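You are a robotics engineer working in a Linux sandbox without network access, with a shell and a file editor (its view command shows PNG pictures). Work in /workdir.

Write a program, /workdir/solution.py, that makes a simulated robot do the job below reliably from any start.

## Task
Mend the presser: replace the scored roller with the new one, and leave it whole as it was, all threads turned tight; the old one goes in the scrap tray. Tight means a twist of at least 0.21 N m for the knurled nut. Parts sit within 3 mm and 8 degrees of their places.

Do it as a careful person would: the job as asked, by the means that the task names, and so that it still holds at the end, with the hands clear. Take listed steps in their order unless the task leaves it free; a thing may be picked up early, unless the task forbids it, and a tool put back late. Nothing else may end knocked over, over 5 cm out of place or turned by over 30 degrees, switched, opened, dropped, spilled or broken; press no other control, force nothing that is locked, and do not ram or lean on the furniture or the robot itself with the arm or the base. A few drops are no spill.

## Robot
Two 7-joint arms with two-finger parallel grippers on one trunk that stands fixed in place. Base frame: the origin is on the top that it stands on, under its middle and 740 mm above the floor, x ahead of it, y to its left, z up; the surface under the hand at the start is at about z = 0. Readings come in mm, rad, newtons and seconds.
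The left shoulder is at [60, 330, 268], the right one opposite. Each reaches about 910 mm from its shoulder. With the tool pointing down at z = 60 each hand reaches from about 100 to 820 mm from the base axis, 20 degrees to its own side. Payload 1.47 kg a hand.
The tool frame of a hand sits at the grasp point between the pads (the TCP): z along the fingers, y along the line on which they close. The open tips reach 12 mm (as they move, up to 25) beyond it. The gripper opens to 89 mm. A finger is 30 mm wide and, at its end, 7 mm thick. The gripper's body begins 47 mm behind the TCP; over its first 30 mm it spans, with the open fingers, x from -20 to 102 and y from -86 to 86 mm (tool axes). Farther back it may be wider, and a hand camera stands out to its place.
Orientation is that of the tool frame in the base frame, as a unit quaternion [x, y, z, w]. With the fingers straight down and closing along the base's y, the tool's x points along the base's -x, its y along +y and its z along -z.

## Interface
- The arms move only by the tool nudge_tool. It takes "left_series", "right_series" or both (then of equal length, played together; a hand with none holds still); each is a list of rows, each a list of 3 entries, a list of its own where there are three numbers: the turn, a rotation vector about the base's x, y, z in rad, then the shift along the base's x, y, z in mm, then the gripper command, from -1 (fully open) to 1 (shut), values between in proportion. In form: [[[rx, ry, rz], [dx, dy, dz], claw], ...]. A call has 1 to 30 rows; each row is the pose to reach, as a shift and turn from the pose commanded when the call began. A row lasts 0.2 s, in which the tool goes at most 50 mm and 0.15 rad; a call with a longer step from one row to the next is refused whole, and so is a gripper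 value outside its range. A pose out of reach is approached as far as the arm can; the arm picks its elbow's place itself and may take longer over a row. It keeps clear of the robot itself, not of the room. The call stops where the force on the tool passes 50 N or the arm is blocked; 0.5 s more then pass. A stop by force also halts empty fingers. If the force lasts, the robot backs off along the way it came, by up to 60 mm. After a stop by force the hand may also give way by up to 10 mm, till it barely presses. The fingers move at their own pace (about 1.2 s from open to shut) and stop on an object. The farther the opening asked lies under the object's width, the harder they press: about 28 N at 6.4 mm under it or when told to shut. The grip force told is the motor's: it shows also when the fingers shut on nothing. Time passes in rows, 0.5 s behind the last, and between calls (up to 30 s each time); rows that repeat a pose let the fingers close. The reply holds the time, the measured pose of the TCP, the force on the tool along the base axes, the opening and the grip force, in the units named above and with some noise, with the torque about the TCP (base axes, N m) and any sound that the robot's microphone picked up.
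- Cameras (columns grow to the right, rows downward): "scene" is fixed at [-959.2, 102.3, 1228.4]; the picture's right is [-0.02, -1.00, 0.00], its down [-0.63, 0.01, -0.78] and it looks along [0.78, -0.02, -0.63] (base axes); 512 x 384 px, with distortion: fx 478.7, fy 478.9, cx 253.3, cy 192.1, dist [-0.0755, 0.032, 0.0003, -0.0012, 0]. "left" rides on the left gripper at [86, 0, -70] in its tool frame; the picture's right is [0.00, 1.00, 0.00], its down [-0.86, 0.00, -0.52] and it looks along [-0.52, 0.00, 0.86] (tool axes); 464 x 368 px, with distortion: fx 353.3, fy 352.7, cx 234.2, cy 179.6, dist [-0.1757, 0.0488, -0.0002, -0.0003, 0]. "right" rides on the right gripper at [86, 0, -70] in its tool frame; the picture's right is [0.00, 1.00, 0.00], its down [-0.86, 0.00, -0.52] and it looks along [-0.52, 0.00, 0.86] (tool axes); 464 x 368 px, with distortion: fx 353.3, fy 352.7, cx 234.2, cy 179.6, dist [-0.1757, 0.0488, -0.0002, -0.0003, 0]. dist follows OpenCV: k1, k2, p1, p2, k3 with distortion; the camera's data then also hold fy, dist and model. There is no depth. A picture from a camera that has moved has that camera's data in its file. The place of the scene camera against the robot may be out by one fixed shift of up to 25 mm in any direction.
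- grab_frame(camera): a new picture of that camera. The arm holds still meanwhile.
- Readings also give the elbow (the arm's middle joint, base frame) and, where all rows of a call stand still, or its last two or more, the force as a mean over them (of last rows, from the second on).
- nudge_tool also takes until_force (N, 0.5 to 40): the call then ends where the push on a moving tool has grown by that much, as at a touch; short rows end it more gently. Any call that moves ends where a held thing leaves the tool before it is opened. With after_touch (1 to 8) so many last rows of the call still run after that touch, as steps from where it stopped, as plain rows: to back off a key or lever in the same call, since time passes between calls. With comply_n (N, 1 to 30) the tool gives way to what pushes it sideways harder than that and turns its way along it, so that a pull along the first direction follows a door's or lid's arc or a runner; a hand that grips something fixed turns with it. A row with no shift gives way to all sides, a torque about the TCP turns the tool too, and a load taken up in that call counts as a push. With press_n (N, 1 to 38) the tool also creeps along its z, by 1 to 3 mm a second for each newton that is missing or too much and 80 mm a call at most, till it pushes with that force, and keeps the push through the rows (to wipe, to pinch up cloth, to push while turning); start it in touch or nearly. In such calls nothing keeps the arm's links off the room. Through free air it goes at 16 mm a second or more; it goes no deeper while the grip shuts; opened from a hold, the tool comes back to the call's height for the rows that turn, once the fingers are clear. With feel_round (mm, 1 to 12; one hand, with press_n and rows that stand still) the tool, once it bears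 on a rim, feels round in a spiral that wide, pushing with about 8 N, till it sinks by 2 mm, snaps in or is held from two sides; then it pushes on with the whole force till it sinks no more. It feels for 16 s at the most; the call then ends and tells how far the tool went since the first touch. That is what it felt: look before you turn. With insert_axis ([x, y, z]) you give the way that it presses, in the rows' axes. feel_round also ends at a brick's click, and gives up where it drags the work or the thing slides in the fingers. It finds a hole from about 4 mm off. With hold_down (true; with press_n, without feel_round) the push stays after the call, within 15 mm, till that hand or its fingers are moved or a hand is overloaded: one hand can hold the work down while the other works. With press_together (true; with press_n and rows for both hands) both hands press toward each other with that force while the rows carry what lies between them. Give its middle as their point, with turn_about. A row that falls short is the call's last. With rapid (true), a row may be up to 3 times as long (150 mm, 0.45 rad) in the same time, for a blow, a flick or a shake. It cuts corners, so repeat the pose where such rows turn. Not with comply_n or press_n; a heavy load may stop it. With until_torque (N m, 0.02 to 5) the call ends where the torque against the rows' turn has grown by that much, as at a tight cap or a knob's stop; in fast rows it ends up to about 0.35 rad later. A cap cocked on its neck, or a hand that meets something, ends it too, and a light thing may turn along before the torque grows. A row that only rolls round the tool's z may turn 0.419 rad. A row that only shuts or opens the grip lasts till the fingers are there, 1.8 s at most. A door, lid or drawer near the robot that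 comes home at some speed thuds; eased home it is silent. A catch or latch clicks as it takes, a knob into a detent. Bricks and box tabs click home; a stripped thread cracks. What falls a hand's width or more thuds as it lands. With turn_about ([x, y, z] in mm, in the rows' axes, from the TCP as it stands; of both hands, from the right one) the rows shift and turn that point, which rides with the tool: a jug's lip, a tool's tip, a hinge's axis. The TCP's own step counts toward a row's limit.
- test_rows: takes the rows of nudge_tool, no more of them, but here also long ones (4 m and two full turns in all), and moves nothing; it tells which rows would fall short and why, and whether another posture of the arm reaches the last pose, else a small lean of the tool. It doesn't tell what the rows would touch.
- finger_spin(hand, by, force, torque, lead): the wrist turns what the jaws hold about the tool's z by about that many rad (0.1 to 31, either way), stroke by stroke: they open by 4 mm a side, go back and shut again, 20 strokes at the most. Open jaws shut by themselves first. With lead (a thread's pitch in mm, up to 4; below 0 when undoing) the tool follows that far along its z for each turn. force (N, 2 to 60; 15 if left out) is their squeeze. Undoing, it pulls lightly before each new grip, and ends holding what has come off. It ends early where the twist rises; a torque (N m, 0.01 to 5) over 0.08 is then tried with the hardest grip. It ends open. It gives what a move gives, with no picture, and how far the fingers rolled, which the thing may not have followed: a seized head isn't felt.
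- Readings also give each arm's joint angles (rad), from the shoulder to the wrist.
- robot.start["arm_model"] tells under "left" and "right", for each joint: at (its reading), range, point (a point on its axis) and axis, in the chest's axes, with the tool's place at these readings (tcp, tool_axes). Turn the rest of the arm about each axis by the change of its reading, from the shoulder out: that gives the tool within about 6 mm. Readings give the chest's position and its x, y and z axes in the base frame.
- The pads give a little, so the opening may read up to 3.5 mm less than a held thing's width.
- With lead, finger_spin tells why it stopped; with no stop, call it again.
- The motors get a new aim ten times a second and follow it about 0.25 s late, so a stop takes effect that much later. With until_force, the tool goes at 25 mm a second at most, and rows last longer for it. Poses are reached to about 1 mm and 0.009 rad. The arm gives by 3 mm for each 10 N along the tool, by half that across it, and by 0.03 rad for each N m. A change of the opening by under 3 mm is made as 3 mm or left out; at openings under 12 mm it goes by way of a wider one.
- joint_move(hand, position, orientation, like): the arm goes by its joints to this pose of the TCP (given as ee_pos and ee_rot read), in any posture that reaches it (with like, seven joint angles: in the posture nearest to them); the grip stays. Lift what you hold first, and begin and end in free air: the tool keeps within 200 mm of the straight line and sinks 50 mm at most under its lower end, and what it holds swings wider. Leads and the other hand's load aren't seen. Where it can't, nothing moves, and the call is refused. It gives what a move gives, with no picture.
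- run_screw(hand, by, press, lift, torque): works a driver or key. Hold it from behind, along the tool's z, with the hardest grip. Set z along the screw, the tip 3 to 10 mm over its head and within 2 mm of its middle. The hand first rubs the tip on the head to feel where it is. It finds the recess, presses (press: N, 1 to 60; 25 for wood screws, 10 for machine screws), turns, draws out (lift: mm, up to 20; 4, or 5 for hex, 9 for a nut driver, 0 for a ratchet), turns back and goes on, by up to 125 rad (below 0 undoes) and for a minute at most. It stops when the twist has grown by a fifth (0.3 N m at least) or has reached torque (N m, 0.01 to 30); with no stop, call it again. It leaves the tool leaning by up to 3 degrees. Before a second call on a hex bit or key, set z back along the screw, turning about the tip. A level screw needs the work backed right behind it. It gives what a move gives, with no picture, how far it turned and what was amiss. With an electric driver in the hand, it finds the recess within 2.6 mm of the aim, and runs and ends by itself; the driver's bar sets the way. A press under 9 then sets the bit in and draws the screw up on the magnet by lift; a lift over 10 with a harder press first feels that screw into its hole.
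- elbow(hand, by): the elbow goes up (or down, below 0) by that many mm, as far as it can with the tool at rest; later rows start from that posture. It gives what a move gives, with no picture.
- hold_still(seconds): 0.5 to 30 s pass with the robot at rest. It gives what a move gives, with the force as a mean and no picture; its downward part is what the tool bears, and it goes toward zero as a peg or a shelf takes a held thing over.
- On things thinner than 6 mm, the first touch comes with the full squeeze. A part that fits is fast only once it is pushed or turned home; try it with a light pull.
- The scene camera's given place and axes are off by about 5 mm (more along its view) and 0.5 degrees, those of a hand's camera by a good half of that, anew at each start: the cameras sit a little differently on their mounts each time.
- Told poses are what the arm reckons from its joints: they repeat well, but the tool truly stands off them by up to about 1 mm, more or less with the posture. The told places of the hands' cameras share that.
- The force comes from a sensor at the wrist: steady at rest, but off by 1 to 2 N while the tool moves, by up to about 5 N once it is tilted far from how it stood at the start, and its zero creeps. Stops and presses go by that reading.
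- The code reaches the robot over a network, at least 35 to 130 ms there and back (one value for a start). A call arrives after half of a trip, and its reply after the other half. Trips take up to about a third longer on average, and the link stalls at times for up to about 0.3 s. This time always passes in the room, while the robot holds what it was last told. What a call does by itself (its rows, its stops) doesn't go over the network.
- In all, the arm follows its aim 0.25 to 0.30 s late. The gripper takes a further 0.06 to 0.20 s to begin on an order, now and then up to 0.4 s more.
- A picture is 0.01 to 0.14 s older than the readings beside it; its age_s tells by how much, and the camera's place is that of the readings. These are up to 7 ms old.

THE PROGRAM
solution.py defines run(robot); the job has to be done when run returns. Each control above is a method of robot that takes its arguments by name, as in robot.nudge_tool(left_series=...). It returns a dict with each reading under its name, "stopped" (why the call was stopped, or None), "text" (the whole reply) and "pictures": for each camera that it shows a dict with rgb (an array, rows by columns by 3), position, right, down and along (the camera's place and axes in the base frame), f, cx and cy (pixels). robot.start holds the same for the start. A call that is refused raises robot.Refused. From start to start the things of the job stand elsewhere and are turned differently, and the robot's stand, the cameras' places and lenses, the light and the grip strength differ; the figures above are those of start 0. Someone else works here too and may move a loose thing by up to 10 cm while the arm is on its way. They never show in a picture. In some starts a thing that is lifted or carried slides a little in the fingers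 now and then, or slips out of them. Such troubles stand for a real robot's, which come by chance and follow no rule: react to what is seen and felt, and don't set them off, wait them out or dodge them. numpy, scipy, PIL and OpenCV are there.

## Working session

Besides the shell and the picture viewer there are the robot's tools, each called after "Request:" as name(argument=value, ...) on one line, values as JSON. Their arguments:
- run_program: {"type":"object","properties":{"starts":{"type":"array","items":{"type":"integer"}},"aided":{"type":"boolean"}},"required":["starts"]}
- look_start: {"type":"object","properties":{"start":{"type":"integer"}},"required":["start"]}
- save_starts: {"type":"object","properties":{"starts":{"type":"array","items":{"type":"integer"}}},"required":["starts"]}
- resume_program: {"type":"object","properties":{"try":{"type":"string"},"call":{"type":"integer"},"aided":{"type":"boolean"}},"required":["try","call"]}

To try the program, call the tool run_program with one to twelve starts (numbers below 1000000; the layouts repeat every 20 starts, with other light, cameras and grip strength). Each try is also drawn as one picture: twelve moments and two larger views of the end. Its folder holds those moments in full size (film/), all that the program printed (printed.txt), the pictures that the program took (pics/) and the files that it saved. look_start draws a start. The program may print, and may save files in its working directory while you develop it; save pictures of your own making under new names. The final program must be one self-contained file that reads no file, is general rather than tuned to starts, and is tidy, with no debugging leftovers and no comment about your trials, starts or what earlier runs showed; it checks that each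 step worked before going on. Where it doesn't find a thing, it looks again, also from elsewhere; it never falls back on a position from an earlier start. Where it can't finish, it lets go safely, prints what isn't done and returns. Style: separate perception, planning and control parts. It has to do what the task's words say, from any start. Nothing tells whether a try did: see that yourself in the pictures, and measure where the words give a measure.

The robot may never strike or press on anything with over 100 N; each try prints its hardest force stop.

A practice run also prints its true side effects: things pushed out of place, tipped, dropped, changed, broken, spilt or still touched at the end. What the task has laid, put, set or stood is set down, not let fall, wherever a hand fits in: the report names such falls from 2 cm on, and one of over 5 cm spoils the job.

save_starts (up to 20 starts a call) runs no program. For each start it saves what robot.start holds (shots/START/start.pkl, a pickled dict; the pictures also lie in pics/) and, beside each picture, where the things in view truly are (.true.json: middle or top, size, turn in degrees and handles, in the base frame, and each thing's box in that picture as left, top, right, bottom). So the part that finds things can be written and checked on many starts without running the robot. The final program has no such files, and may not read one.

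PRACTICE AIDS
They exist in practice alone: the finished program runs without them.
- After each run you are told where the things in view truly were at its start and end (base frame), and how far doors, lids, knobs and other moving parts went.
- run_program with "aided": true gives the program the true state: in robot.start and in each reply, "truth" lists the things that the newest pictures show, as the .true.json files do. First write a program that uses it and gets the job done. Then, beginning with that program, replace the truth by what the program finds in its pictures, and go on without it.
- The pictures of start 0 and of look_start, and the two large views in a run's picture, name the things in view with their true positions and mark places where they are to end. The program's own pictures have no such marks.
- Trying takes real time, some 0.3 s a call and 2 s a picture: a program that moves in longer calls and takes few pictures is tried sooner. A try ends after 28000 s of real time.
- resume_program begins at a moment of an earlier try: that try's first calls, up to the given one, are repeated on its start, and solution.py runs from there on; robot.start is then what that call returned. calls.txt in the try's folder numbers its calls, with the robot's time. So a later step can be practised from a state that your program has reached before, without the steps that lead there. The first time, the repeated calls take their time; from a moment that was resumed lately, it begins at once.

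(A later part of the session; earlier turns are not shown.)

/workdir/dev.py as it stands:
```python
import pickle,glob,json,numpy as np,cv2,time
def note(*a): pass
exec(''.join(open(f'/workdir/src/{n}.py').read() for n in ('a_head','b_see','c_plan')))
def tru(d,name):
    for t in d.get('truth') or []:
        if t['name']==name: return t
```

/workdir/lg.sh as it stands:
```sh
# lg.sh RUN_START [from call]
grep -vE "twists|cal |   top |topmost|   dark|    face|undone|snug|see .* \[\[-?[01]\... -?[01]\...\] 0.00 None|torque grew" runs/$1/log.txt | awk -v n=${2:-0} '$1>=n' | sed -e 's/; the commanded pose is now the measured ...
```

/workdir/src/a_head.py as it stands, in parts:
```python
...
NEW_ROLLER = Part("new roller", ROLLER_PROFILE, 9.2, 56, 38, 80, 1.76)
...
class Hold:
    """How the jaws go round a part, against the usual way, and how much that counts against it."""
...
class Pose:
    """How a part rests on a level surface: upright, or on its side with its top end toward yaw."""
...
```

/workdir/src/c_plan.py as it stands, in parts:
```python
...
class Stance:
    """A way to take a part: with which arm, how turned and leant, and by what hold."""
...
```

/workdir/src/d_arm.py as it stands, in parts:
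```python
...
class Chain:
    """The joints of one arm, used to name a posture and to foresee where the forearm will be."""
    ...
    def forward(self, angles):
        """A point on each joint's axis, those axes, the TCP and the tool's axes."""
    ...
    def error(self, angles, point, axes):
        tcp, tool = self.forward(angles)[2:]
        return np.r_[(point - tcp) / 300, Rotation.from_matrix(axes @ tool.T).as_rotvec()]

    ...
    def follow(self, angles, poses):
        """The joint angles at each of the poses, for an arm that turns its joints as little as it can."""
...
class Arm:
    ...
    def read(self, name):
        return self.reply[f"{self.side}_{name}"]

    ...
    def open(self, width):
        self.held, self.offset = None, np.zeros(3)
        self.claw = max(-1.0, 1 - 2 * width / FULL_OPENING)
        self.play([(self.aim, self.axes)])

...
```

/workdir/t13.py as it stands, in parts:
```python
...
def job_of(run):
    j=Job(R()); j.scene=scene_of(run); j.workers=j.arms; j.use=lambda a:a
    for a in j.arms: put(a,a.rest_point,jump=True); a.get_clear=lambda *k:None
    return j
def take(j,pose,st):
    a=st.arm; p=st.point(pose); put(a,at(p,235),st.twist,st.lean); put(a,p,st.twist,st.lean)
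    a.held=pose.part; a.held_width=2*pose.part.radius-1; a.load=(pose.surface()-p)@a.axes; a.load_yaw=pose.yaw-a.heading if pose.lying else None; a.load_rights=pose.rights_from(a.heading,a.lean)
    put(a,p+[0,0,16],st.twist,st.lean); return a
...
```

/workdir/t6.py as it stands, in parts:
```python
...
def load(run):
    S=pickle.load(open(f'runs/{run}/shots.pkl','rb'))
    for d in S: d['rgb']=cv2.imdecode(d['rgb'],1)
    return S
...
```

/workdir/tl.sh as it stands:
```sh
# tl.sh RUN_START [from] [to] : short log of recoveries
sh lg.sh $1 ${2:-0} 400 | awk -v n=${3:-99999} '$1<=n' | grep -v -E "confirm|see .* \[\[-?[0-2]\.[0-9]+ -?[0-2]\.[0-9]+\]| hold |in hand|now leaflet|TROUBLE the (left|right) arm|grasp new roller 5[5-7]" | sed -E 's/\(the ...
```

```bash
cd /workdir && sed -n 301,600p src/e_job.py; cat stage/tumble.py
```

```text
    def park(self, arm, taker=None):
        """Lays the held part on a bare spot of the table, standing it up if it was taken lying in a way that allows it."""
        def hazard(spot, twist, lean):
            way = self.scene.way(arm, spot, twist, lean)
            heights = np.array([point[2] for point, _ in way])
            crowding = self.scene.crowding(arm, way + arm.line(at(spot, arm.hang_at(lean)), start=way[-1]))
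            return 0.01 * (heights - heights.min()).sum() + (5 if lean == RIGHTING_LEAN else 0.4) * crowding

        part, costs, tried = arm.held, {}, []
        for lean in [arm.lean] + [RIGHTING_LEAN] * arm.load_rights:
            costs |= rank_parking(self.scene, arm, taker or self.workers[0], lean)
        for spot, twist, lean in best_first(costs, hazard):
            if all(distance(spot, other) > 50 for other in tried) and arm.reaches(at(spot, arm.hang_at(lean)), twist, lean, 12):
                note("park", part.name, spot, twist, lean, costs[spot, twist, lean], hazard(spot, twist, lean))
                tried.append(spot)
                try:
                    self.travel(arm, spot, twist, lean)
                    if self.set_down(arm, 0):
                        return
                except Blocked:
                    if not arm.held:
                        raise
                    arm.get_clear()
        raise Trouble(f"no place was found for the {part.name}")

    def retrieve(self, part):
        """Finds a part that got away, and takes it to the table if it fell into the tray or onto the beam."""
        if part not in self.scene.loose:
            self.search(part)
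        if self.scene.loose[part].level > 0:
            self.park(self.pick_up(part, self.workers))

    def lift_off(self, arm, part):
        """Takes the topmost loose part off the axle."""
        arm.open(part.opening)
        self.travel(arm, arm.axle, arm.mid_twist)
        arm.slide(at(arm.axle, 190))
        if arm.lower(part.seat + part.grip) and arm.tcp[2] > part.seat + part.grip + 4:
            raise Trouble(f"the hand met something above the {part.name}")
        if not arm.grasp(Pose(part, arm.axle, part.seat)):
            raise Trouble(f"the {part.name} is not between the jaws")
        if arm.slide(at(arm.aim, arm.over_stud), 4, until_force=20):
            raise Trouble(f"the {part.name} stuck on the axle")

    # ---- taking the presser apart ----------------------------------------------------

    def approach_nut(self, twist):
        arm = self.use(self.workers[0])
        arm.open(NUT.opening)
        self.travel(arm, arm.axle, twist)
        arm.slide(at(arm.axle, 195))
        if arm.lower(self.nut_level + NUT.grip):
            raise Trouble("the hand met something above the nut")

    def regrip_nut(self, arm, twist):
        """Opens, turns back to that twist and takes the nut on the stud anew."""
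        pose = Pose(NUT, arm.axle, self.nut_level)
        arm.open(NUT.opening - 6)
        arm.swing(pose.grip_point(), twist)
        if not arm.grasp(pose):
            raise Trouble("the nut is not between the jaws")
        arm.offset = np.zeros(3)

    def nut_holds(self, arm):
        """Pulls lightly at the nut; tells whether the thread kept it."""
        before = arm.aim
        holds = arm.slide(before + [0, 0, 9], 1.5, until_force=6)
        if holds:
            arm.slide(before)
        return holds

    def unscrew_nut(self, arm):
        self.approach_nut(arm.twists[0])
        for _ in range(int(2.5 * THREAD_LENGTH / arm.climb)):
            self.regrip_nut(arm, arm.twists[0])
            arm.roll(arm.stroke, arm.climb + 0.5, 0.2)
            self.nut_level = min(self.nut_level + arm.climb, THREAD_MOUTH)
            if self.nut_level > THREAD_MOUTH - 3 and not self.nut_holds(arm):
                note("undone", self.nut_level)
                arm.rise(arm.over_stud, 6)
                return
        raise Trouble("the nut did not come off")

    def remove_nut(self):
        if self.topmost(NUT, WASHER) is NUT:
            self.unscrew_nut(self.workers[0])
            self.park(self.workers[0])
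            self.topmost(WASHER)
        self.retrieve(NUT)

    def remove_washer(self):
        if self.topmost(WASHER, OLD_ROLLER) is WASHER:
            arm = self.use(self.workers[0])
            self.lift_off(arm, WASHER)
            self.park(arm)
            self.topmost(OLD_ROLLER)
        self.retrieve(WASHER)

    def scrap_old_roller(self):
        on_axle = self.topmost(OLD_ROLLER, None) is OLD_ROLLER
        view, stance = self.sight_tray()
        arm = stance.arm
        if on_axle:
            self.lift_off(arm, OLD_ROLLER)
        elif tray_holds_roller(view, self.scene.tray):
            return
        else:
            self.fetch(OLD_ROLLER, [arm])
        self.travel(arm, self.scene.tray[0], stance.twist, stance.lean)
        if not self.set_down(arm, TRAY_FLOOR) or not tray_holds_roller(self.sight_tray()[0], self.scene.tray):
            raise Trouble("the scored roller is not in the tray")

    # ---- putting it together ---------------------------------------------------------

    def bring_to_axle(self, part):
        arm = self.fetch(part, self.workers)
        self.travel(arm, arm.axle, np.clip(arm.twist, arm.twists[0] + 0.35, arm.twists[1] - 0.35))
        return arm

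    def measure_hold(self, arm):
        """Reads from a picture where the held washer's or nut's bore lies against the TCP."""
        part, view = arm.held, arm.look()
        z = arm.tcp[2] - arm.hang + part.height
        spot, score = find_face(view, part, z, arm.tcp, 15)
        spot, height, share = fit_face(view, part, z, spot)
        note("hold", score, height - z, share, (at(spot, z) - arm.tcp) @ arm.tool, arm.hang)
        if score > 0.5 and share > 0.4:
            arm.offset = (at(spot, z) - arm.tcp) @ arm.tool * [1, 1, 0]

    def bore_offset(self, arm):
        return (arm.tcp + arm.tool @ arm.offset)[:2] - arm.axle

    def hover(self, arm, shift, underside):
        """Holds the part's bore that far beside the axle and lowers its underside to that height."""
        arm.slide(at(arm.axle + shift - (arm.axes @ arm.offset)[:2], arm.aim[2]))
        return arm.lower(underside + arm.hang, 4, 5)

    def leave_on_axle(self, arm):
        arm.open(arm.release_opening)
        arm.rise(200, 15)
        arm.rise(TRAVEL_HEIGHT)

    def fit_roller(self):
        if self.topmost(None, NEW_ROLLER) is NEW_ROLLER:
            return
        arm = self.bring_to_axle(NEW_ROLLER)
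        search = HoleSearch(1.2, 1.0)
        for _ in range(20):
            if arm.has_slid:
                raise Trouble("the new roller slid in the fingers")
            if not self.hover(arm, search.best(), STUD_TOP + 5):
                arm.lower(NEW_ROLLER.seat + arm.hang - 2, 4, 3)
            note("roller", arm.underside, self.bore_offset(arm), arm.tcp)
            if arm.underside < 115:
                break
            search.missed(self.bore_offset(arm))
            arm.rise(max(arm.aim[2], STUD_TOP + arm.hang) + 8)
        else:
            raise Trouble("the new roller did not go onto the axle")
        if arm.tcp[2] + PALM > STUD_TOP + 2:
            arm.lower(NEW_ROLLER.seat + arm.hang - 2, 9, 2)
            note("pushed", arm.underside)
        arm.slide(arm.aim + [0, 0, 1.5])
        self.leave_on_axle(arm)
        self.topmost(NEW_ROLLER)

    def fit_washer(self):
        if self.topmost(NEW_ROLLER, WASHER) is WASHER:
            return
        arm = self.bring_to_axle(WASHER)
        self.hover(arm, 0, STUD_TOP + 12)
        search = HoleSearch(0.6, 0.4)
        for _ in range(20):
            self.measure_hold(arm)
            self.hover(arm, search.best(), STUD_TOP + 3)
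            arm.lower(WASHER.seat + arm.hang - 3, 3, 1.5)
            note("washer", arm.underside, self.bore_offset(arm))
            if arm.underside < STUD_TOP - 10:
                break
            search.missed(self.bore_offset(arm))
            arm.rise(arm.aim[2] + 5)
        else:
            raise Trouble("the washer did not go onto the stud")
        self.leave_on_axle(arm)
        self.topmost(WASHER)

    def start_nut(self, arm):
        """Sets the held nut on the stud and turns it till the thread has caught."""
        self.travel(arm, arm.axle, arm.twists[1])
        for _ in range(6):
            arm.swing(at(arm.axle, arm.aim[2]), arm.twists[1])
            self.hover(arm, 0, STUD_TOP + 12)
            self.measure_hold(arm)
            self.hover(arm, 0, STUD_TOP + 3)
            arm.lower(THREAD_MOUTH + arm.hang - 3, 3, 1)
            note("nut", arm.underside, self.bore_offset(arm))
            if arm.underside > THREAD_MOUTH + 2.5:
                arm.play([(arm.aim, arm.axes)] * 3, press_n=8, feel_round=4)
                note("felt", arm.underside, self.bore_offset(arm), arm.reply["stopped"])
            arm.roll(-arm.stroke, 0, 0.15, press_n=4)
            note("turned", arm.underside, self.bore_offset(arm), arm.read("wrist_force"), arm.read("ft_torque"))
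            if self.nut_holds(arm):
                self.nut_level = THREAD_MOUTH - arm.climb
                return
            arm.rise(STUD_TOP + 20 + arm.hang)
        raise Trouble("the nut did not catch on its thread")

    def screw_nut_down(self, arm):
        """Turns the nut on, stroke by stroke, till it meets the washer."""
        for _ in range(int(2 * THREAD_LENGTH / arm.climb)):
            self.regrip_nut(arm, arm.twists[1])
            drop = min(arm.climb, self.nut_level - NUT.seat)
            self.nut_level -= drop
            if arm.roll(-arm.stroke, -drop, 0.14 if self.nut_level > NUT.seat + 0.5 else 0.08, until_torque=0.18):
                note("snug", self.nut_level, arm.twist, arm.read("ft_torque"))
                self.nut_level = NUT.seat
                return
        raise Trouble("the nut did not meet the washer")

    def tighten_nut(self, arm):
        """Turns on in small steps, reading the twist after each; gives the greatest twist."""
        arm.open(NUT.opening - 6)
        idle, greatest = arm.read("ft_torque")[2], 0.0
        self.regrip_nut(arm, arm.twists[1])
        for _ in range(int(min(arm.stroke, 1.6) / 0.03)):
            arm.roll(-0.03)
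            greatest = max(greatest, arm.read("ft_torque")[2] - idle)
            if greatest > TORQUE_AIM:
                break
        note("tight", greatest, idle, _)
        return greatest

    def fit_nut(self):
        if self.topmost(WASHER, NUT) is NUT:
            arm = self.workers[0]
            self.approach_nut(arm.twists[1])
            self.regrip_nut(arm, arm.twists[1])
            arm.roll(-arm.stroke, 0, 0.08, press_n=4, until_torque=0.18)
            self.nut_level = max(NUT.seat, self.nut_level - arm.climb)
        else:
            arm = self.fetch(NUT, self.workers)
            self.start_nut(arm)
        for _ in range(3):
            self.screw_nut_down(arm)
            twist = self.tighten_nut(arm)
            if twist > TORQUE_LEAST:
                break
        else:
            raise Trouble("the nut did not get tight")
        self.leave_on_axle(arm)
        if find_stud(arm.look(), arm.axle, 3) is None:
            self.topmost(NUT)
        print(f"The nut is tightened with {twist:.2f} N m.")


def run(robot):
    job = Job(robot)
    steps = job.steps()
    while steps:
        note("STEP", steps[0][0])
        if not job.attempt(steps[0][1]):
            print("Not done: " + "; ".join(name for name, _ in steps) + ".")
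            break
        steps.pop(0)
    job.for_each_arm(Arm.rest)

def run(robot):
    """dev: lays or drops a part in random ways and has it fetched again"""
    job = Job(robot); rng = np.random.default_rng(int(abs(robot.start['left_ee_pos'][0] * 10 + robot.start['right_ee_pos'][1] * 1000)) + SEED)
    job.attempt(job.get_ready); scene = job.scene
    if PART is NUT: job.attempt(job.remove_nut)
    for k in range(ROUNDS):
        note('STEP', 'round %d' % k); got = []
        if not job.attempt(lambda: got.append(job.fetch(PART, job.workers))): print('round', k, 'FAILED'); break
        arm = got[-1]
        if k == ROUNDS - 1: job.park(arm); print('all rounds done'); break
        try:
            for _ in range(400):
                spot = scene.axle + rng.uniform(-230, 230, 2); lean = rng.choice([1.25, 1.25, 1.0]); twist = rng.uniform(-2, 2)
                if scene.room(spot) < 100 or level_gap(scene.fixtures() + scene.loose_blocks(), spot) < 55: continue
                z = arm.hang_at(lean) + 15
                if stance_costs(scene, arm, PART, at(spot, z), np.array([twist]), lean, PART.opening)[0] < 60 and scene.crowding(arm, (w := scene.way(arm, spot, twist, lean)) + arm.line(at(spot, z), start=w[-1])) == 0 and arm.reaches(at(spot, z), twist, lean, 10): break
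            else: print('no place'); job.park(arm); continue
            note('LAY', spot, twist, lean, np.degrees(arm.azimuth(spot) + twist))
            job.travel(arm, spot, twist, lean); arm.lower(z, 6, 5); arm.open(88); arm.get_clear()
            scene.last_seen[PART] = spot
        except Trouble as t:
            job.report(t); job.for_each_arm(job.empty_hand)
    job.for_each_arm(Arm.rest)
SEED, PART, ROUNDS = 0, NEW_ROLLER, 5
```

```bash
cd /workdir && sh tl.sh 028_start60 | cut -c1-230 | head -70; cat t7.py | head -60
```

```text
22 29s search NR 0.37 [[101 338] 0.00 1.77]
22 29s search NR 1.00 [[242 -129] 0.00 None]
97 101s STEP round 0
98 101s stance NR left 0.00 0.00 0.00 -37 0.00 [242 -129] 16
103 108s see NR [[-3.78 -2.35] 0.00 None]
116 126s LAY [158 -28] -1.68 1.00 -170
117 126s way NR [238 -132 54] [158 -28] [79 80 81 82 82 83 83 83 83 82 82 88 95 95 104 139 139]
121 138s STEP round 1
126 144s     now roller [177 -22 26] tilt 101
126 144s search NR 0.92 [[166 -18] 0.00 -0.22]
127 144s stance NR left 1.05 0.00 0.00 -20 0.00 [166 -18] 16
145 170s park NR [168 -69] 0.52 0.00 168 0.00
146 170s way NR [166 -18 44] [168 -69] [67 67 67 67 67 67]
147 173s   ! width 57 -> 46 NR [168 -70 69]
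147 173s   > left row 6 (left hand): the held thing left the tool [] [168 -70 69] 46 
147 173s TROUBLE the NR slipped from the hand
156 186s     now roller [182 -74 25] tilt 101
156 186s search NR 0.94 [[173 -68] 0.00 -0.48]
157 186s stance NR left 0.81 -0.30 0.00 -78 0.00 [173 -68] 16
175 213s park NR [168 -99] -2.09 1.15 30 4.15
176 213s way NR [173 -68 47] [168 -99] [70 70 70 70 71 71 72 72 72 72 71 71 71 70 70 69 68 67 66 65 63 62 60 58 56 54 51]
177 220s   ! width 56 -> 43 NR [168 -97 53]
177 220s   > left row 27 (left hand): the held thing left the tool [] [168 -97 53] 43 
177 220s TROUBLE the NR slipped from the hand
186 235s     now roller [194 -104 35] tilt 0
186 235s search NR 1.00 [[193 -103] 0.00 None]
187 235s stance NR left 0.26 0.00 0.00 -37 0.00 [193 -103] 16
205 261s LAY [98 -82] -1.44 1.00 -167
206 261s way NR [194 -104 54] [98 -82] [78 80 81 81 82 82 83 83 108 108 108 105 111 112 112 112 113 113]
210 272s STEP round 2
215 276s     now roller [271 -81 26] tilt 101
215 276s search NR 0.93 [[277 -88] 0.00 1.96]
219 282s closer NR 0.94 [[274 -89] 0.00 1.98]
222 289s stance NR right -0.46 0.00 50 28 0.00 [274 -89] 16
223 290s   gently 7 16
240 320s   grasp NR 74
242 322s park NR [168 -99] -1.05 0.00 177 0.04
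243 322s way NR [270 -78 44] [168 -99] [70 70 68 68 68]
247 329s down NR True -0.30
255 338s     now roller [166 -99 26] tilt 101
255 338s search NR 0.97 [[166 -106] 0.00 1.63]
256 338s stance NR right 0.50 -0.30 0.00 -80 31 [166 -106] 16
274 364s park NR [288 -189] -1.57 1.15 32 3.92
275 364s way NR [166 -106 47] [288 -189] [70 71 71 71 72 72 72 72 72 72 72 72 71 71 70 69 68 66 65 63 61 59 57 54 52]
276 368s   > right row 2 (right hand): blocked [the right forearm leant on something, up to 37 N] [168 -107 46] 57 
277 369s   > right None [the right forearm leant on something, up to 9 N] [166 -106 47] 57 
278 370s   > right row 4 (right hand): blocked [the right forearm leant on something, up to 79 N] [166 -108 101] 57 
279 372s   > right row 3 (right hand): blocked [the right forearm leant on something, up to 49 N] [166 -105 103] 57 
282 375s park NR [228 -129] -2.09 1.15 29 487
283 375s way NR [180 -85 235] [228 -129] [235 200 165 130 95 72 72 72 72 72 72 72 71 71 70 69 68 67 66 64 62 61 58 56 54 52]
284 379s   > right row 5 (right hand): blocked [the right forearm leant on something, up to 39 N] [183 -86 218] 57 
284 379s TROUBLE row 1 steps farther than a row can; nothing moved
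287 385s park NR [168 -69] -1.57 -0.18 177 25
288 385s way NR [183 -86 218] [168 -69] [218 183 148 113 78 71 71 71 71 71 71 71 71 71 71]
292 397s down NR True 0.89
298 407s   > right row 14 (right hand): blocked [the right forearm leant on something, up to 19 N] [167 -68 407] 79 
299 409s   > right None [the right forearm leant on something, up to 26 N] [169 -69 389] 79 
303 416s   > right row 5 (right hand): blocked [the right forearm leant on something, up to 17 N] [168 -69 405] 79 
304 418s   > right None [the right forearm leant on something, up to 12 N] [169 -69 391] 79 
308 424s   > right row 5 (right hand): blocked [the right forearm leant on something, up to 22 N] [168 -68 406] 79 
309 426s   > right None [the right forearm leant on something, up to 13 N] [168 -70 392] 79 
313 433s   > right row 5 (right hand): blocked [the right forearm leant on something, up to 15 N] [168 -69 407] 79 
314 435s   > right None [the right forearm leant on something, up to 15 N] [169 -69 392] 79 
318 442s   > right row 4 (right hand): blocked [the right forearm leant on something, up to 19 N] [168 -69 406] 79 
319 444s   > right None [the right forearm leant on something, up to 13 N] [168 -69 393] 79 
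323 452s   > right row 7 (right hand): the arm was blocked [the right forearm leant on something, up to 16 N] [257 -213 450] 79 
324 455s   > right None [the right forearm leant on something, up to 9 N] [222 -146 449] 79 
import sys
exec(open('dev.py').read())
class A:
    def __init__(s,b,side): s.base=np.array(b,float); s.side=side
    def azimuth(s,p): return np.arctan2(p[1]-s.base[1],p[0]-s.base[0])
ARMS=[A((60,330),'left'),A((60,-330),'right')]
def scene_of(run):
    S=pickle.load(open(f'runs/{run}/shots.pkl','rb'))[:4]; V=[]
    for d in S: d['rgb']=cv2.imdecode(d['rgb'],1); V.append(View(d,d['mount'],d['tint']))
    sc=Scene(); sc.axle,sc.beam_angle=find_presser(V); sc.tray=find_tray(V)
    for v in V:
        p=find_upright(v,NEW_ROLLER,v.position,400,sc.surfaces())
        if p: sc.loose[NEW_ROLLER]=p; break
    sc.map_ground(V); return sc
def draw(sc):
    G=level_grid((250,50),0,500,2.5); im=np.full(G.shape[:2]+(3,),255,np.uint8); im[sc.room(G)<=0]=(170,170,170); im[level_gap(sc.fixtures()+sc.loose_blocks(),G)<0]=(200,120,60)
    return np.ascontiguousarray(im[::-1]), lambda p:(int((p[0]+250)/2.5),int((550-p[1])/2.5))
if __name__=='__main__':
    T=[]; rng=np.random.default_rng(0)
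    for run in sys.argv[1:]:
        sc=scene_of(run); row=[]
        for kind in ('washer','lying'):
            im,P=draw(sc); keep=sc.loose; sc.loose={}; ok=[]
            for spot in level_grid(sc.axle,0,300,40).reshape(-1,3)[:,:2]:
                part=WASHER if kind=='washer' else NEW_ROLLER
                if not any(al(spot) for _,al in sc.surfaces()[:1]) or level_gap(sc.fixtures()[:4]+sc.presser()[:1]+sc.tray_blocks(),spot)<part.radius or sc.room(spot)<part.radius-5: continue
                c=rank_stances(sc,ARMS,Pose(part,spot,0,rng.uniform(-3,3) if kind=='lying' else None)); ok.append(bool(c))
                cv2.circle(im,P(spot),3,(0,0,255) if not c else (0,170,0) if min(c.values())<(0 if kind=='lying' else 40) else (0,190,230),-1)
            sc.loose=keep; cv2.putText(im,f'{run} {kind} {np.mean(ok):.2f}',(5,15),0,.5,(0,0,0),1); row.append(im)
        T.append(np.vstack(row))
    cv2.imwrite('pics/m.png',np.hstack(T))
```

```bash
cd /workdir && sh tl.sh 028_start72 | cut -c1-200 | head -50; cat t13.py; cat t14.py
```

```text
22 29s search NR 0.31 [[128 361] 0.00 -1.65]
22 29s search NR 1.00 [[176 -61] 0.00 None]
72 66s STEP round 0
73 66s stance NR left 0.00 0.00 0.00 -39 63 [176 -61] 16
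82 80s     now roller [178 -116 35] tilt 0
82 80s see NR [[0.85 -51] 0.00 None]
85 83s stance NR left 0.26 0.00 0.00 -37 0.00 [177 -115] 16
103 106s LAY [310 59] 0.73 1.25 -5.45
104 106s way NR [177 -116 54] [310 59] [79 81 82 82 82 82 82 81 80 78 76 72 91 91]
108 116s STEP round 1
113 120s     now roller [286 69 26] tilt 101
113 120s search NR 0.97 [[297 68] 0.00 3.06]
114 120s stance NR left -2.39 -0.30 0.00 -59 86 [297 68] 16
132 149s park NR [176 70] 0.00 -0.30 167 42
132 149s way NR [297 68 47] [176 70] [78 109 141 172 203 235 235 235 235 235 235 235 235 235 235 235 235 235 235 235 235 235]
136 170s down NR True -0.20
144 179s     now roller [181 60 25] tilt 101
144 179s search NR 0.98 [[176 69] 0.00 -1.15]
145 179s stance NR left -0.00 -0.30 0.00 -82 16 [176 69] 16
163 205s park NR [296 40] 1.57 1.15 24 2.85
164 205s way NR [176 69 47] [296 40] [71 71 72 72 72 72 72 72 72 71 71 70 68 66 64 62 59 56 53]
168 215s down NR True 0.14
172 219s stance NR left 0.00 0.00 0.00 -39 0.00 [296 40] 16
177 226s     now roller [296 40 35] tilt 0
190 245s LAY [298 -28] 0.33 1.00 -37
191 245s way NR [295 39 54] [298 -28] [80 82 82 82 82 82 81 79 75]
195 252s STEP round 2
200 256s     now roller [254 50 26] tilt 101
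200 256s search NR 0.97 [[264 51] 0.00 -3.00]
201 256s stance NR left 1.08 0.00 0.00 -16 0.00 [264 51] 16
219 283s park NR [266 10] 1.05 0.00 172 0.00
220 283s way NR [264 51 44] [266 10] [67 67 67]
224 289s down NR True 0.30
232 299s     now roller [255 14 26] tilt 101
232 299s search NR 0.97 [[265 14] 0.00 -3.05]
233 299s stance NR left 1.08 0.00 0.00 -36 0.00 [265 14] 16
251 325s park NR [266 10] 1.05 0.00 170 0.00
252 325s way NR [265 14 44] [266 10] [67 67]
256 332s down NR True 0.10
264 342s     now roller [256 4.00 26] tilt 101
264 342s search NR 0.98 [[266 4.45] 0.00 -3.13]
265 342s stance NR left 1.01 0.00 0.00 -36 0.00 [266 4.45] 16
283 368s park NR [266 10] 1.05 0.00 170 0.00
284 368s way NR [266 4.45 44] [266 10] [67 67]
288 374s down NR True 0.00
296 384s     now roller [256 8.00 26] tilt 101
296 384s search NR 0.96 [[265 7.88] 0.00 -3.09]
297 384s stance NR left 1.05 0.00 0.00 -36 0.00 [265 7.88] 16
315 410s park NR [266 10] 1.05 0.00 170 0.00
316 410s way NR [265 7.88 44] [266 10] [67 67]
# offline: a fake robot to plan with
exec(open('t7.py').read().split("if __name__")[0]); exec(open('src/d_arm.py').read()); exec(open('src/e_job.py').read())
start=pickle.load(open(sorted(glob.glob('/workdir/shots/*/start.pkl'))[0],'rb'))
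class R:
    start=start; Refused=KeyError
    def test_rows(s,**k): return dict(text='every row is in reach')
def put(arm,point,twist=0.,lean=0.,jump=False):
    q=arm.chain.upright_posture(point,arm.azimuth(point)) if jump else list(arm.chain.follow(np.array(arm.read('joint angles')),arm.arc(point,twist,lean)))[-1]
    arm.aim,arm.axes=point,tool_axes(arm.azimuth(point)+twist,lean); s=arm.side
    arm.reply={**arm.reply,s+'_joint angles':q,s+'_ee_pos':point}
def job_of(run):
    j=Job(R()); j.scene=scene_of(run); j.workers=j.arms; j.use=lambda a:a
    for a in j.arms: put(a,a.rest_point,jump=True); a.get_clear=lambda *k:None
    return j
def take(j,pose,st):
    a=st.arm; p=st.point(pose); put(a,at(p,235),st.twist,st.lean); put(a,p,st.twist,st.lean)
    a.held=pose.part; a.held_width=2*pose.part.radius-1; a.load=(pose.surface()-p)@a.axes; a.load_yaw=pose.yaw-a.heading if pose.lying else None; a.load_rights=pose.rights_from(a.heading,a.lean)
    put(a,p+[0,0,16],st.twist,st.lean); return a
class Done(Exception): pass
def stop(*a): raise Done
def fm(x): return '%.2f'%x if isinstance(x,float) else str(np.round(x).tolist()) if isinstance(x,(tuple,np.ndarray)) else str(x)
def note(*a):
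    if a[0] in('stance','park'): print('  ',' '.join(map(fm,a)),end='')
if __name__=='__main__':
    for run in sys.argv[1:]:
        j=job_of(run); j.travel=stop; t=time.process_time(); print(run,end='')
        j.stance(Pose(OLD_ROLLER,j.scene.tray[0],14),j.arms); print(end='\n          ')
        j.stance(j.scene.loose[NEW_ROLLER],j.arms,j.arms); print(' %.1fs'%(time.process_time()-t))
exec(open('t13.py').read().split("if __name__")[0].replace('.split("if __name__")','.split("if __nam"+"e__")') if 0 else open('t13.py').read().rsplit("if __name__",1)[0])
rng=np.random.default_rng(int(sys.argv[1]))
for run in sys.argv[2:]:
    sc=scene_of(run); scene_of_=scene_of; scene_of=lambda r:sc; sc.loose={}; sc.axle_bare=True; n=0
    while n<7:
        spot=sc.axle+rng.uniform(-280,280,2); pose=Pose(NEW_ROLLER,spot,0,rng.uniform(-3,3)); P=pose.surface()
        if level_gap([b for b in sc.fixtures() if b is not MAST_CLAMP],P).min()<0 or sc.room(P).min()<0: continue
        n+=1; j=job_of(run); j.travel=stop; print(run[-2:],np.round(spot),'%.1f'%pose.yaw,end='')
        try: st=j.stance(pose,j.arms,j.arms)
        except Trouble: print('  NONE'); continue
        a=take(j,pose,st); t=time.process_time()
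        try: j.park(a)
        except Done: print(' %.1fs'%(time.process_time()-t), 'R' if a.load_rights else '')
        except Trouble: print('  NO PLACE')
    scene_of=scene_of_
```

```bash
cd /workdir && cat > t15.py <<'E'
exec(open('t13.py').read().rsplit("if __name__",1)[0])
run=sys.argv[1]; S=pickle.load(open(f'runs/{run}/shots.pkl','rb')); C={s:Chain(start,s) for s in('left','right')}
for d in S:
    q=np.array(d['q']); P=C[d['side']].forward(q)[0]
    print(d['n'],d['side'],d['fn'],np.round(d['pos']),np.round(q,2),'elbow',np.round(P[3]))
E
python t15.py 028_start60 | tail -32; ls runs/028_start60 | head -20; tail -5 runs/028_start60/calls.txt | cut -c1-300
```

```text
71 right sight_axle [255.  80. 215.] [ 0.44 -0.04  0.68  2.12  0.03  1.06  2.08] elbow [  71. -288.  562.]
78 left sight_axle [258.  81. 300.] [ 0.28 -0.63  0.47  2.33  0.27  1.4  -0.11] elbow [-77. 345. 532.]
81 left sight_axle [260.  84. 215.] [ 0.28 -0.61  0.54  2.55  0.33  1.15 -0.12] elbow [-73. 340. 534.]
84 left sight_axle [260.  84. 215.] [-0.13 -0.83  0.85  2.52  0.61  1.3   1.55] elbow [-125.  266.  492.]
87 left sight_axle [260.  84. 185.] [-0.14 -0.81  0.92  2.58  0.66  1.22  1.53] elbow [-123.  261.  493.]
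90 left sight_axle [260.  83. 185.] [ 0.26 -0.57  0.59  2.61  0.36  1.06 -0.13] elbow [-66. 333. 538.]
93 left sight_axle [260.  83. 185.] [ 0.64 -0.49  0.24  2.62  0.13  1.   -1.86] elbow [-22. 376. 550.]
96 left sight_axle [260.  84. 215.] [ 0.64 -0.53  0.22  2.56  0.13  1.1  -1.86] elbow [-31. 383. 546.]
103 left close_in [ 243. -130.  234.] [ 0.58  0.1   0.64  1.92 -0.07  1.14  0.05] elbow [103. 265. 555.]
107 left close_in [ 238. -132.  130.] [ 0.61  0.25  0.61  2.08 -0.19  0.87  0.14] elbow [135. 240. 541.]
111 left close_in [ 239. -132.   88.] [ 0.64  0.33  0.58  2.11 -0.26  0.77  0.19] elbow [153. 225. 530.]
126 left overview [158. -29. 420.] [-1.65  0.76  3.02  2.33 -0.14  1.03  0.12] elbow [ 53. 495. 516.]
132 left close_in [167. -18. 234.] [-1.25  0.43  2.6   2.38 -0.24  1.14  1.27] elbow [111. 398. 553.]
136 left close_in [166. -19. 118.] [-1.21  0.22  2.48  2.58 -0.21  0.75  1.22] elbow [ 99. 342. 563.]
140 left close_in [167. -19.  76.] [-1.16  0.09  2.42  2.62 -0.11  0.59  1.14] elbow [ 86. 304. 563.]
156 left overview [168. -70. 419.] [-1.12  0.71  2.67  2.22 -0.51  1.07  0.39] elbow [149. 461. 520.]
162 left close_in [173. -69. 178.] [-1.12 -0.07  2.3   2.11  0.26  1.23  0.57] elbow [ 71. 263. 558.]
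166 left close_in [173. -68. 118.] [-1.19 -0.19  2.37  2.18  0.36  1.09  0.47] elbow [ 60. 231. 549.]
170 left close_in [174. -69.  76.] [-1.25 -0.29  2.43  2.21  0.45  1.    0.39] elbow [ 54. 204. 537.]
186 left overview [169. -98. 420.] [-1.6   0.52  2.97  2.17 -0.13  0.95  0.1 ] elbow [ 66. 431. 548.]
192 left close_in [ 194. -104.  234.] [-1.24  0.06  2.53  2.08 -0.04  1.12  0.29] elbow [ 81. 297. 563.]
196 left close_in [ 195. -104.  130.] [-1.2  -0.11  2.46  2.24  0.1   0.83  0.18] elbow [ 64. 250. 555.]
200 left close_in [ 194. -105.   88.] [-1.3  -0.2   2.57  2.27  0.17  0.72  0.13] elbow [ 60. 224. 546.]
215 left overview [159. -34. 420.] [-1.54  0.52  2.63  2.09  0.42  1.37 -1.4 ] elbow [ 89. 437. 544.]
219 left overview [278. -90. 420.] [-1.55  0.45  2.75  2.09 -0.27  0.94  0.2 ] elbow [ 82. 413. 553.]
229 right close_in [270. -78. 234.] [ 0.63 -0.51  0.21  2.49  0.11  1.15  0.36] elbow [ -25. -379.  549.]
233 right close_in [270. -79. 118.] [ 0.62 -0.32  0.26  2.7   0.12  0.75  0.38] elbow [  17. -344.  562.]
237 right close_in [270. -79.  77.] [ 0.61 -0.19  0.28  2.74  0.09  0.59  0.4 ] elbow [  46. -322.  565.]
255 right overview [169. -99. 420.] [ 1.14 -1.17  0.    2.48 -0.01  1.28  0.01] elbow [ -45. -556.  431.]
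261 right close_in [ 167. -106.  178.] [ 1.31 -0.48 -0.07  2.62 -0.15  1.3  -0.32] elbow [  40. -418.  552.]
265 right close_in [ 167. -106.  118.] [ 1.29 -0.37 -0.07  2.72 -0.16  1.08 -0.3 ] elbow [  48. -386.  560.]
269 right close_in [ 167. -107.   76.] [ 1.28 -0.26 -0.06  2.77 -0.17  0.92 -0.29] elbow [  56. -353.  565.]
calls.txt
film
film.png
log.txt
pics
printed.txt
shots.pkl
solution.py
321 448.9 s hold_still
322 450.5 s nudge_tool
323 452.4 s nudge_tool
324 454.8 s nudge_tool
325 458.6 s joint_move
```

```bash
cd /workdir && python t7.py 028_start60 028_start62 028_start72 028_start67 2>&1 | tail -3
```

```text
(no output)
```

View /workdir/pics/m.png

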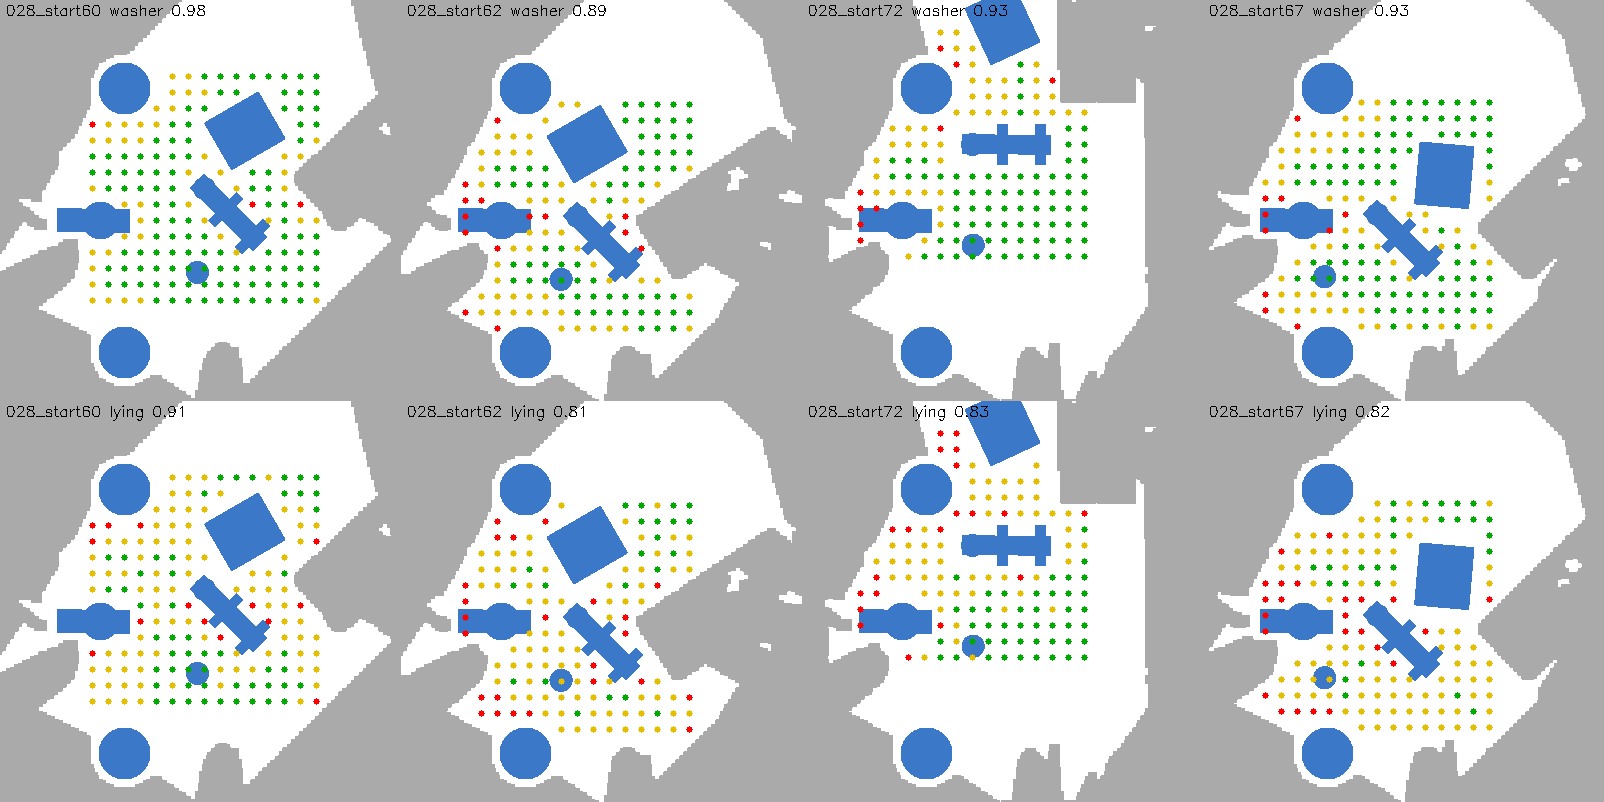

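View /workdir/runs/028_start60/film.png

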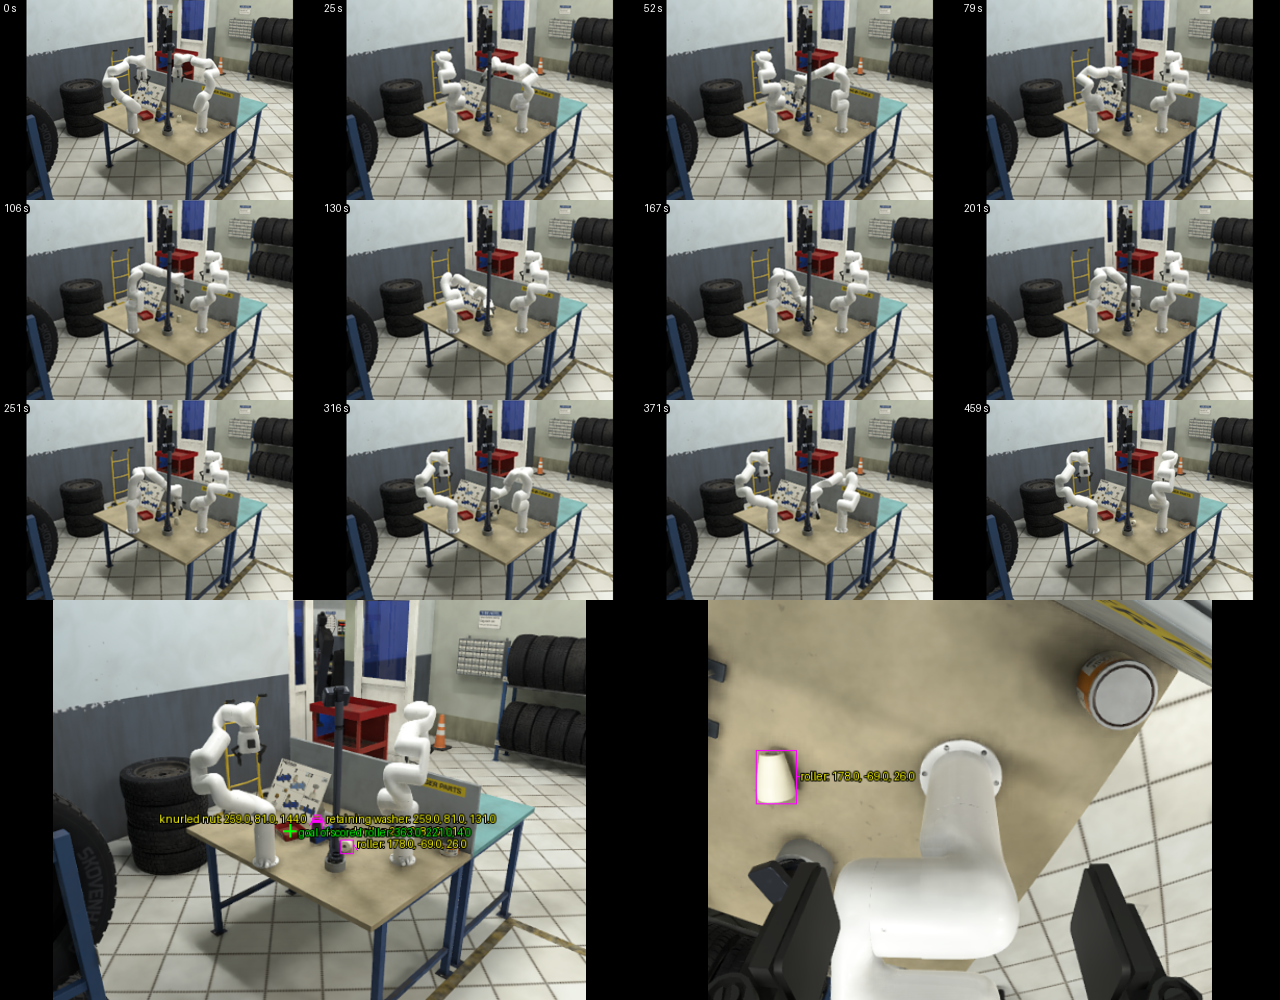

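```bash
cd /workdir; cat runs/028_start60/printed.txt | cut -c1-250 | tail -30
```

```text
Trouble: the new roller slipped from the hand.
Trouble: the new roller slipped from the hand.
Trouble: row 1 steps farther than a row can; nothing moved.
Trouble: the right arm stopped: stopped in row 14 (right hand): the arm was blocked (forearm on something outside); the commanded pose is now the measured one.
Trouble: the right arm stopped: stopped in row 5 (right hand): the arm was blocked (forearm on something outside); the commanded pose is now the measured one.
Trouble: the right arm stopped: stopped in row 5 (right hand): the arm was blocked (forearm on something outside); the commanded pose is now the measured one.
Trouble: the right arm stopped: stopped in row 5 (right hand): the arm was blocked (forearm on something outside); the commanded pose is now the measured one.
Trouble: the right arm stopped: stopped in row 4 (right hand): the arm was blocked (forearm on something outside); the commanded pose is now the measured one.
round 2 FAILED
```

```bash
cd /workdir && cat > t16.py <<'E'
exec(open('t13.py').read().rsplit("if __name__",1)[0])
j=job_of('028_start60'); a=j.hands['right']; print(np.round(a.chain.limits,2))
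pose=Pose(NEW_ROLLER,np.array([166.,-106]),0,1.63); j.scene.loose={}
st=Stance(a,0.5,-0.3,Hold()); take(j,pose,st); print(np.round(a.read('joint angles'),2))
way=j.scene.way(a,(288,-189),-1.57,1.15)
for (p,ax),q in zip(way,a.chain.follow(np.array(a.read('joint angles')),way)):
    P=a.chain.forward(q)[0]; print(np.round(p),np.round(q,2),np.round(P[3]),np.round(P[5]),np.round(np.abs(a.chain.error(q,p,ax)).max(),3))
E
python t16.py; sed -n 268,280p runs/028_start60/calls.txt
```

```text
[[-3.05 -2.02 -3.05 -0.05 -3.05 -1.66 -3.05]
 [ 3.05  2.06  3.05  3.16  3.05  3.11  3.05]]
[ 0.27 -0.28  1.01  2.79  0.16  0.79 -0.54]
[ 166. -106.   71.] [ 0.33 -0.38  0.94  2.77  0.23  0.9  -0.61] [ -31. -316.  551.] [122. -95. 325.] 0.0
[ 172. -108.   71.] [ 0.34 -0.42  0.89  2.8   0.31  0.87 -0.6 ] [ -38. -322.  549.] [ 129. -108.  326.] 0.0
[ 177. -110.   71.] [ 0.35 -0.46  0.84  2.84  0.39  0.84 -0.59] [ -46. -327.  546.] [ 133. -121.  325.] 0.0
[ 183. -112.   72.] [ 0.37 -0.5   0.8   2.88  0.46  0.8  -0.56] [ -55. -334.  543.] [ 135. -134.  324.] 0.0
[ 189. -114.   72.] [ 0.38 -0.54  0.77  2.92  0.54  0.77 -0.53] [ -64. -341.  538.] [ 134. -147.  323.] 0.0
[ 194. -117.   73.] [ 0.4  -0.59  0.75  2.96  0.61  0.72 -0.49] [ -74. -348.  533.] [ 131. -159.  319.] 0.0
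[ 200. -119.   73.] [ 0.42 -0.63  0.74  3.01  0.68  0.68 -0.44] [ -84. -355.  527.] [ 126. -170.  315.] 0.0
[ 205. -122.   73.] [ 0.44 -0.67  0.75  3.05  0.75  0.62 -0.37] [ -93. -363.  521.] [ 119. -180.  309.] 0.0
[ 211. -125.   73.] [ 0.47 -0.71  0.78  3.09  0.81  0.57 -0.29] [-102. -370.  515.] [ 111. -188.  302.] 0.0
[ 216. -128.   73.] [ 0.49 -0.74  0.82  3.13  0.88  0.51 -0.18] [-109. -377.  508.] [ 102. -195.  294.] 0.0
[ 221. -131.   72.] [ 0.51 -0.76  0.88  3.16  0.92  0.44 -0.05] [-114. -382.  504.] [  93. -201.  285.] 0.0
[ 227. -134.   72.] [ 0.44 -0.82  1.09  3.16  1.1   0.45  0.01] [-138. -372.  486.] [  82. -198.  275.] 0.003
[ 232. -138.   72.] [ 0.39 -0.9   1.27  3.16  1.22  0.47  0.11] [-161. -368.  463.] [  72. -197.  265.] 0.002
[ 237. -141.   71.] [ 0.37 -0.95  1.4   3.16  1.25  0.47  0.28] [-176. -367.  446.] [  65. -197.  255.] 0.001
[ 242. -145.   70.] [ 0.35 -0.99  1.52  3.15  1.24  0.47  0.47] [-187. -363.  432.] [  60. -195.  246.] 0.0
[ 247. -149.   69.] [ 0.31 -1.04  1.62  3.13  1.2   0.5   0.66] [-198. -357.  413.] [  56. -191.  238.] 0.0
[ 252. -153.   68.] [ 0.26 -1.11  1.7   3.1   1.14  0.55  0.83] [-210. -349.  392.] [  53. -182.  230.] 0.0
[ 257. -157.   67.] [ 0.22 -1.18  1.77  3.05  1.08  0.62  0.99] [-220. -338.  370.] [  52. -171.  223.] 0.0
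[ 262. -161.   65.] [ 0.16 -1.25  1.82  3.    1.02  0.7   1.12] [-227. -324.  348.] [  52. -156.  216.] 0.0
[ 266. -165.   63.] [ 0.09 -1.32  1.85  2.94  0.96  0.78  1.24] [-231. -306.  327.] [  54. -139.  208.] 0.0
[ 271. -170.   62.] [ 0.02 -1.38  1.88  2.87  0.9   0.86  1.34] [-232. -286.  308.] [  58. -120.  199.] 0.0
[ 275. -174.   59.] [-0.06 -1.44  1.9   2.79  0.84  0.94  1.42] [-229. -263.  290.] [  65. -100.  190.] 0.0
[ 280. -179.   57.] [-0.15 -1.49  1.91  2.71  0.79  1.03  1.5 ] [-223. -238.  274.] [ 76. -79. 180.] 0.0
[ 284. -184.   55.] [-0.24 -1.54  1.93  2.63  0.74  1.11  1.57] [-213. -212.  259.] [ 89. -58. 169.] 0.0
[ 288. -189.   52.] [-0.34 -1.58  1.94  2.54  0.69  1.2   1.62] [-200. -186.  246.] [106. -39. 157.] 0.0
268 358.2 s hold_still
269 358.2 s grab_frame
270 359.0 s nudge_tool
271 361.4 s nudge_tool
272 363.2 s nudge_tool
273 364.2 s nudge_tool
274 365.7 s test_rows
275 365.8 s test_rows
276 368.3 s nudge_tool
277 369.1 s nudge_tool
278 370.4 s nudge_tool
279 371.5 s nudge_tool
280 373.1 s nudge_tool
```

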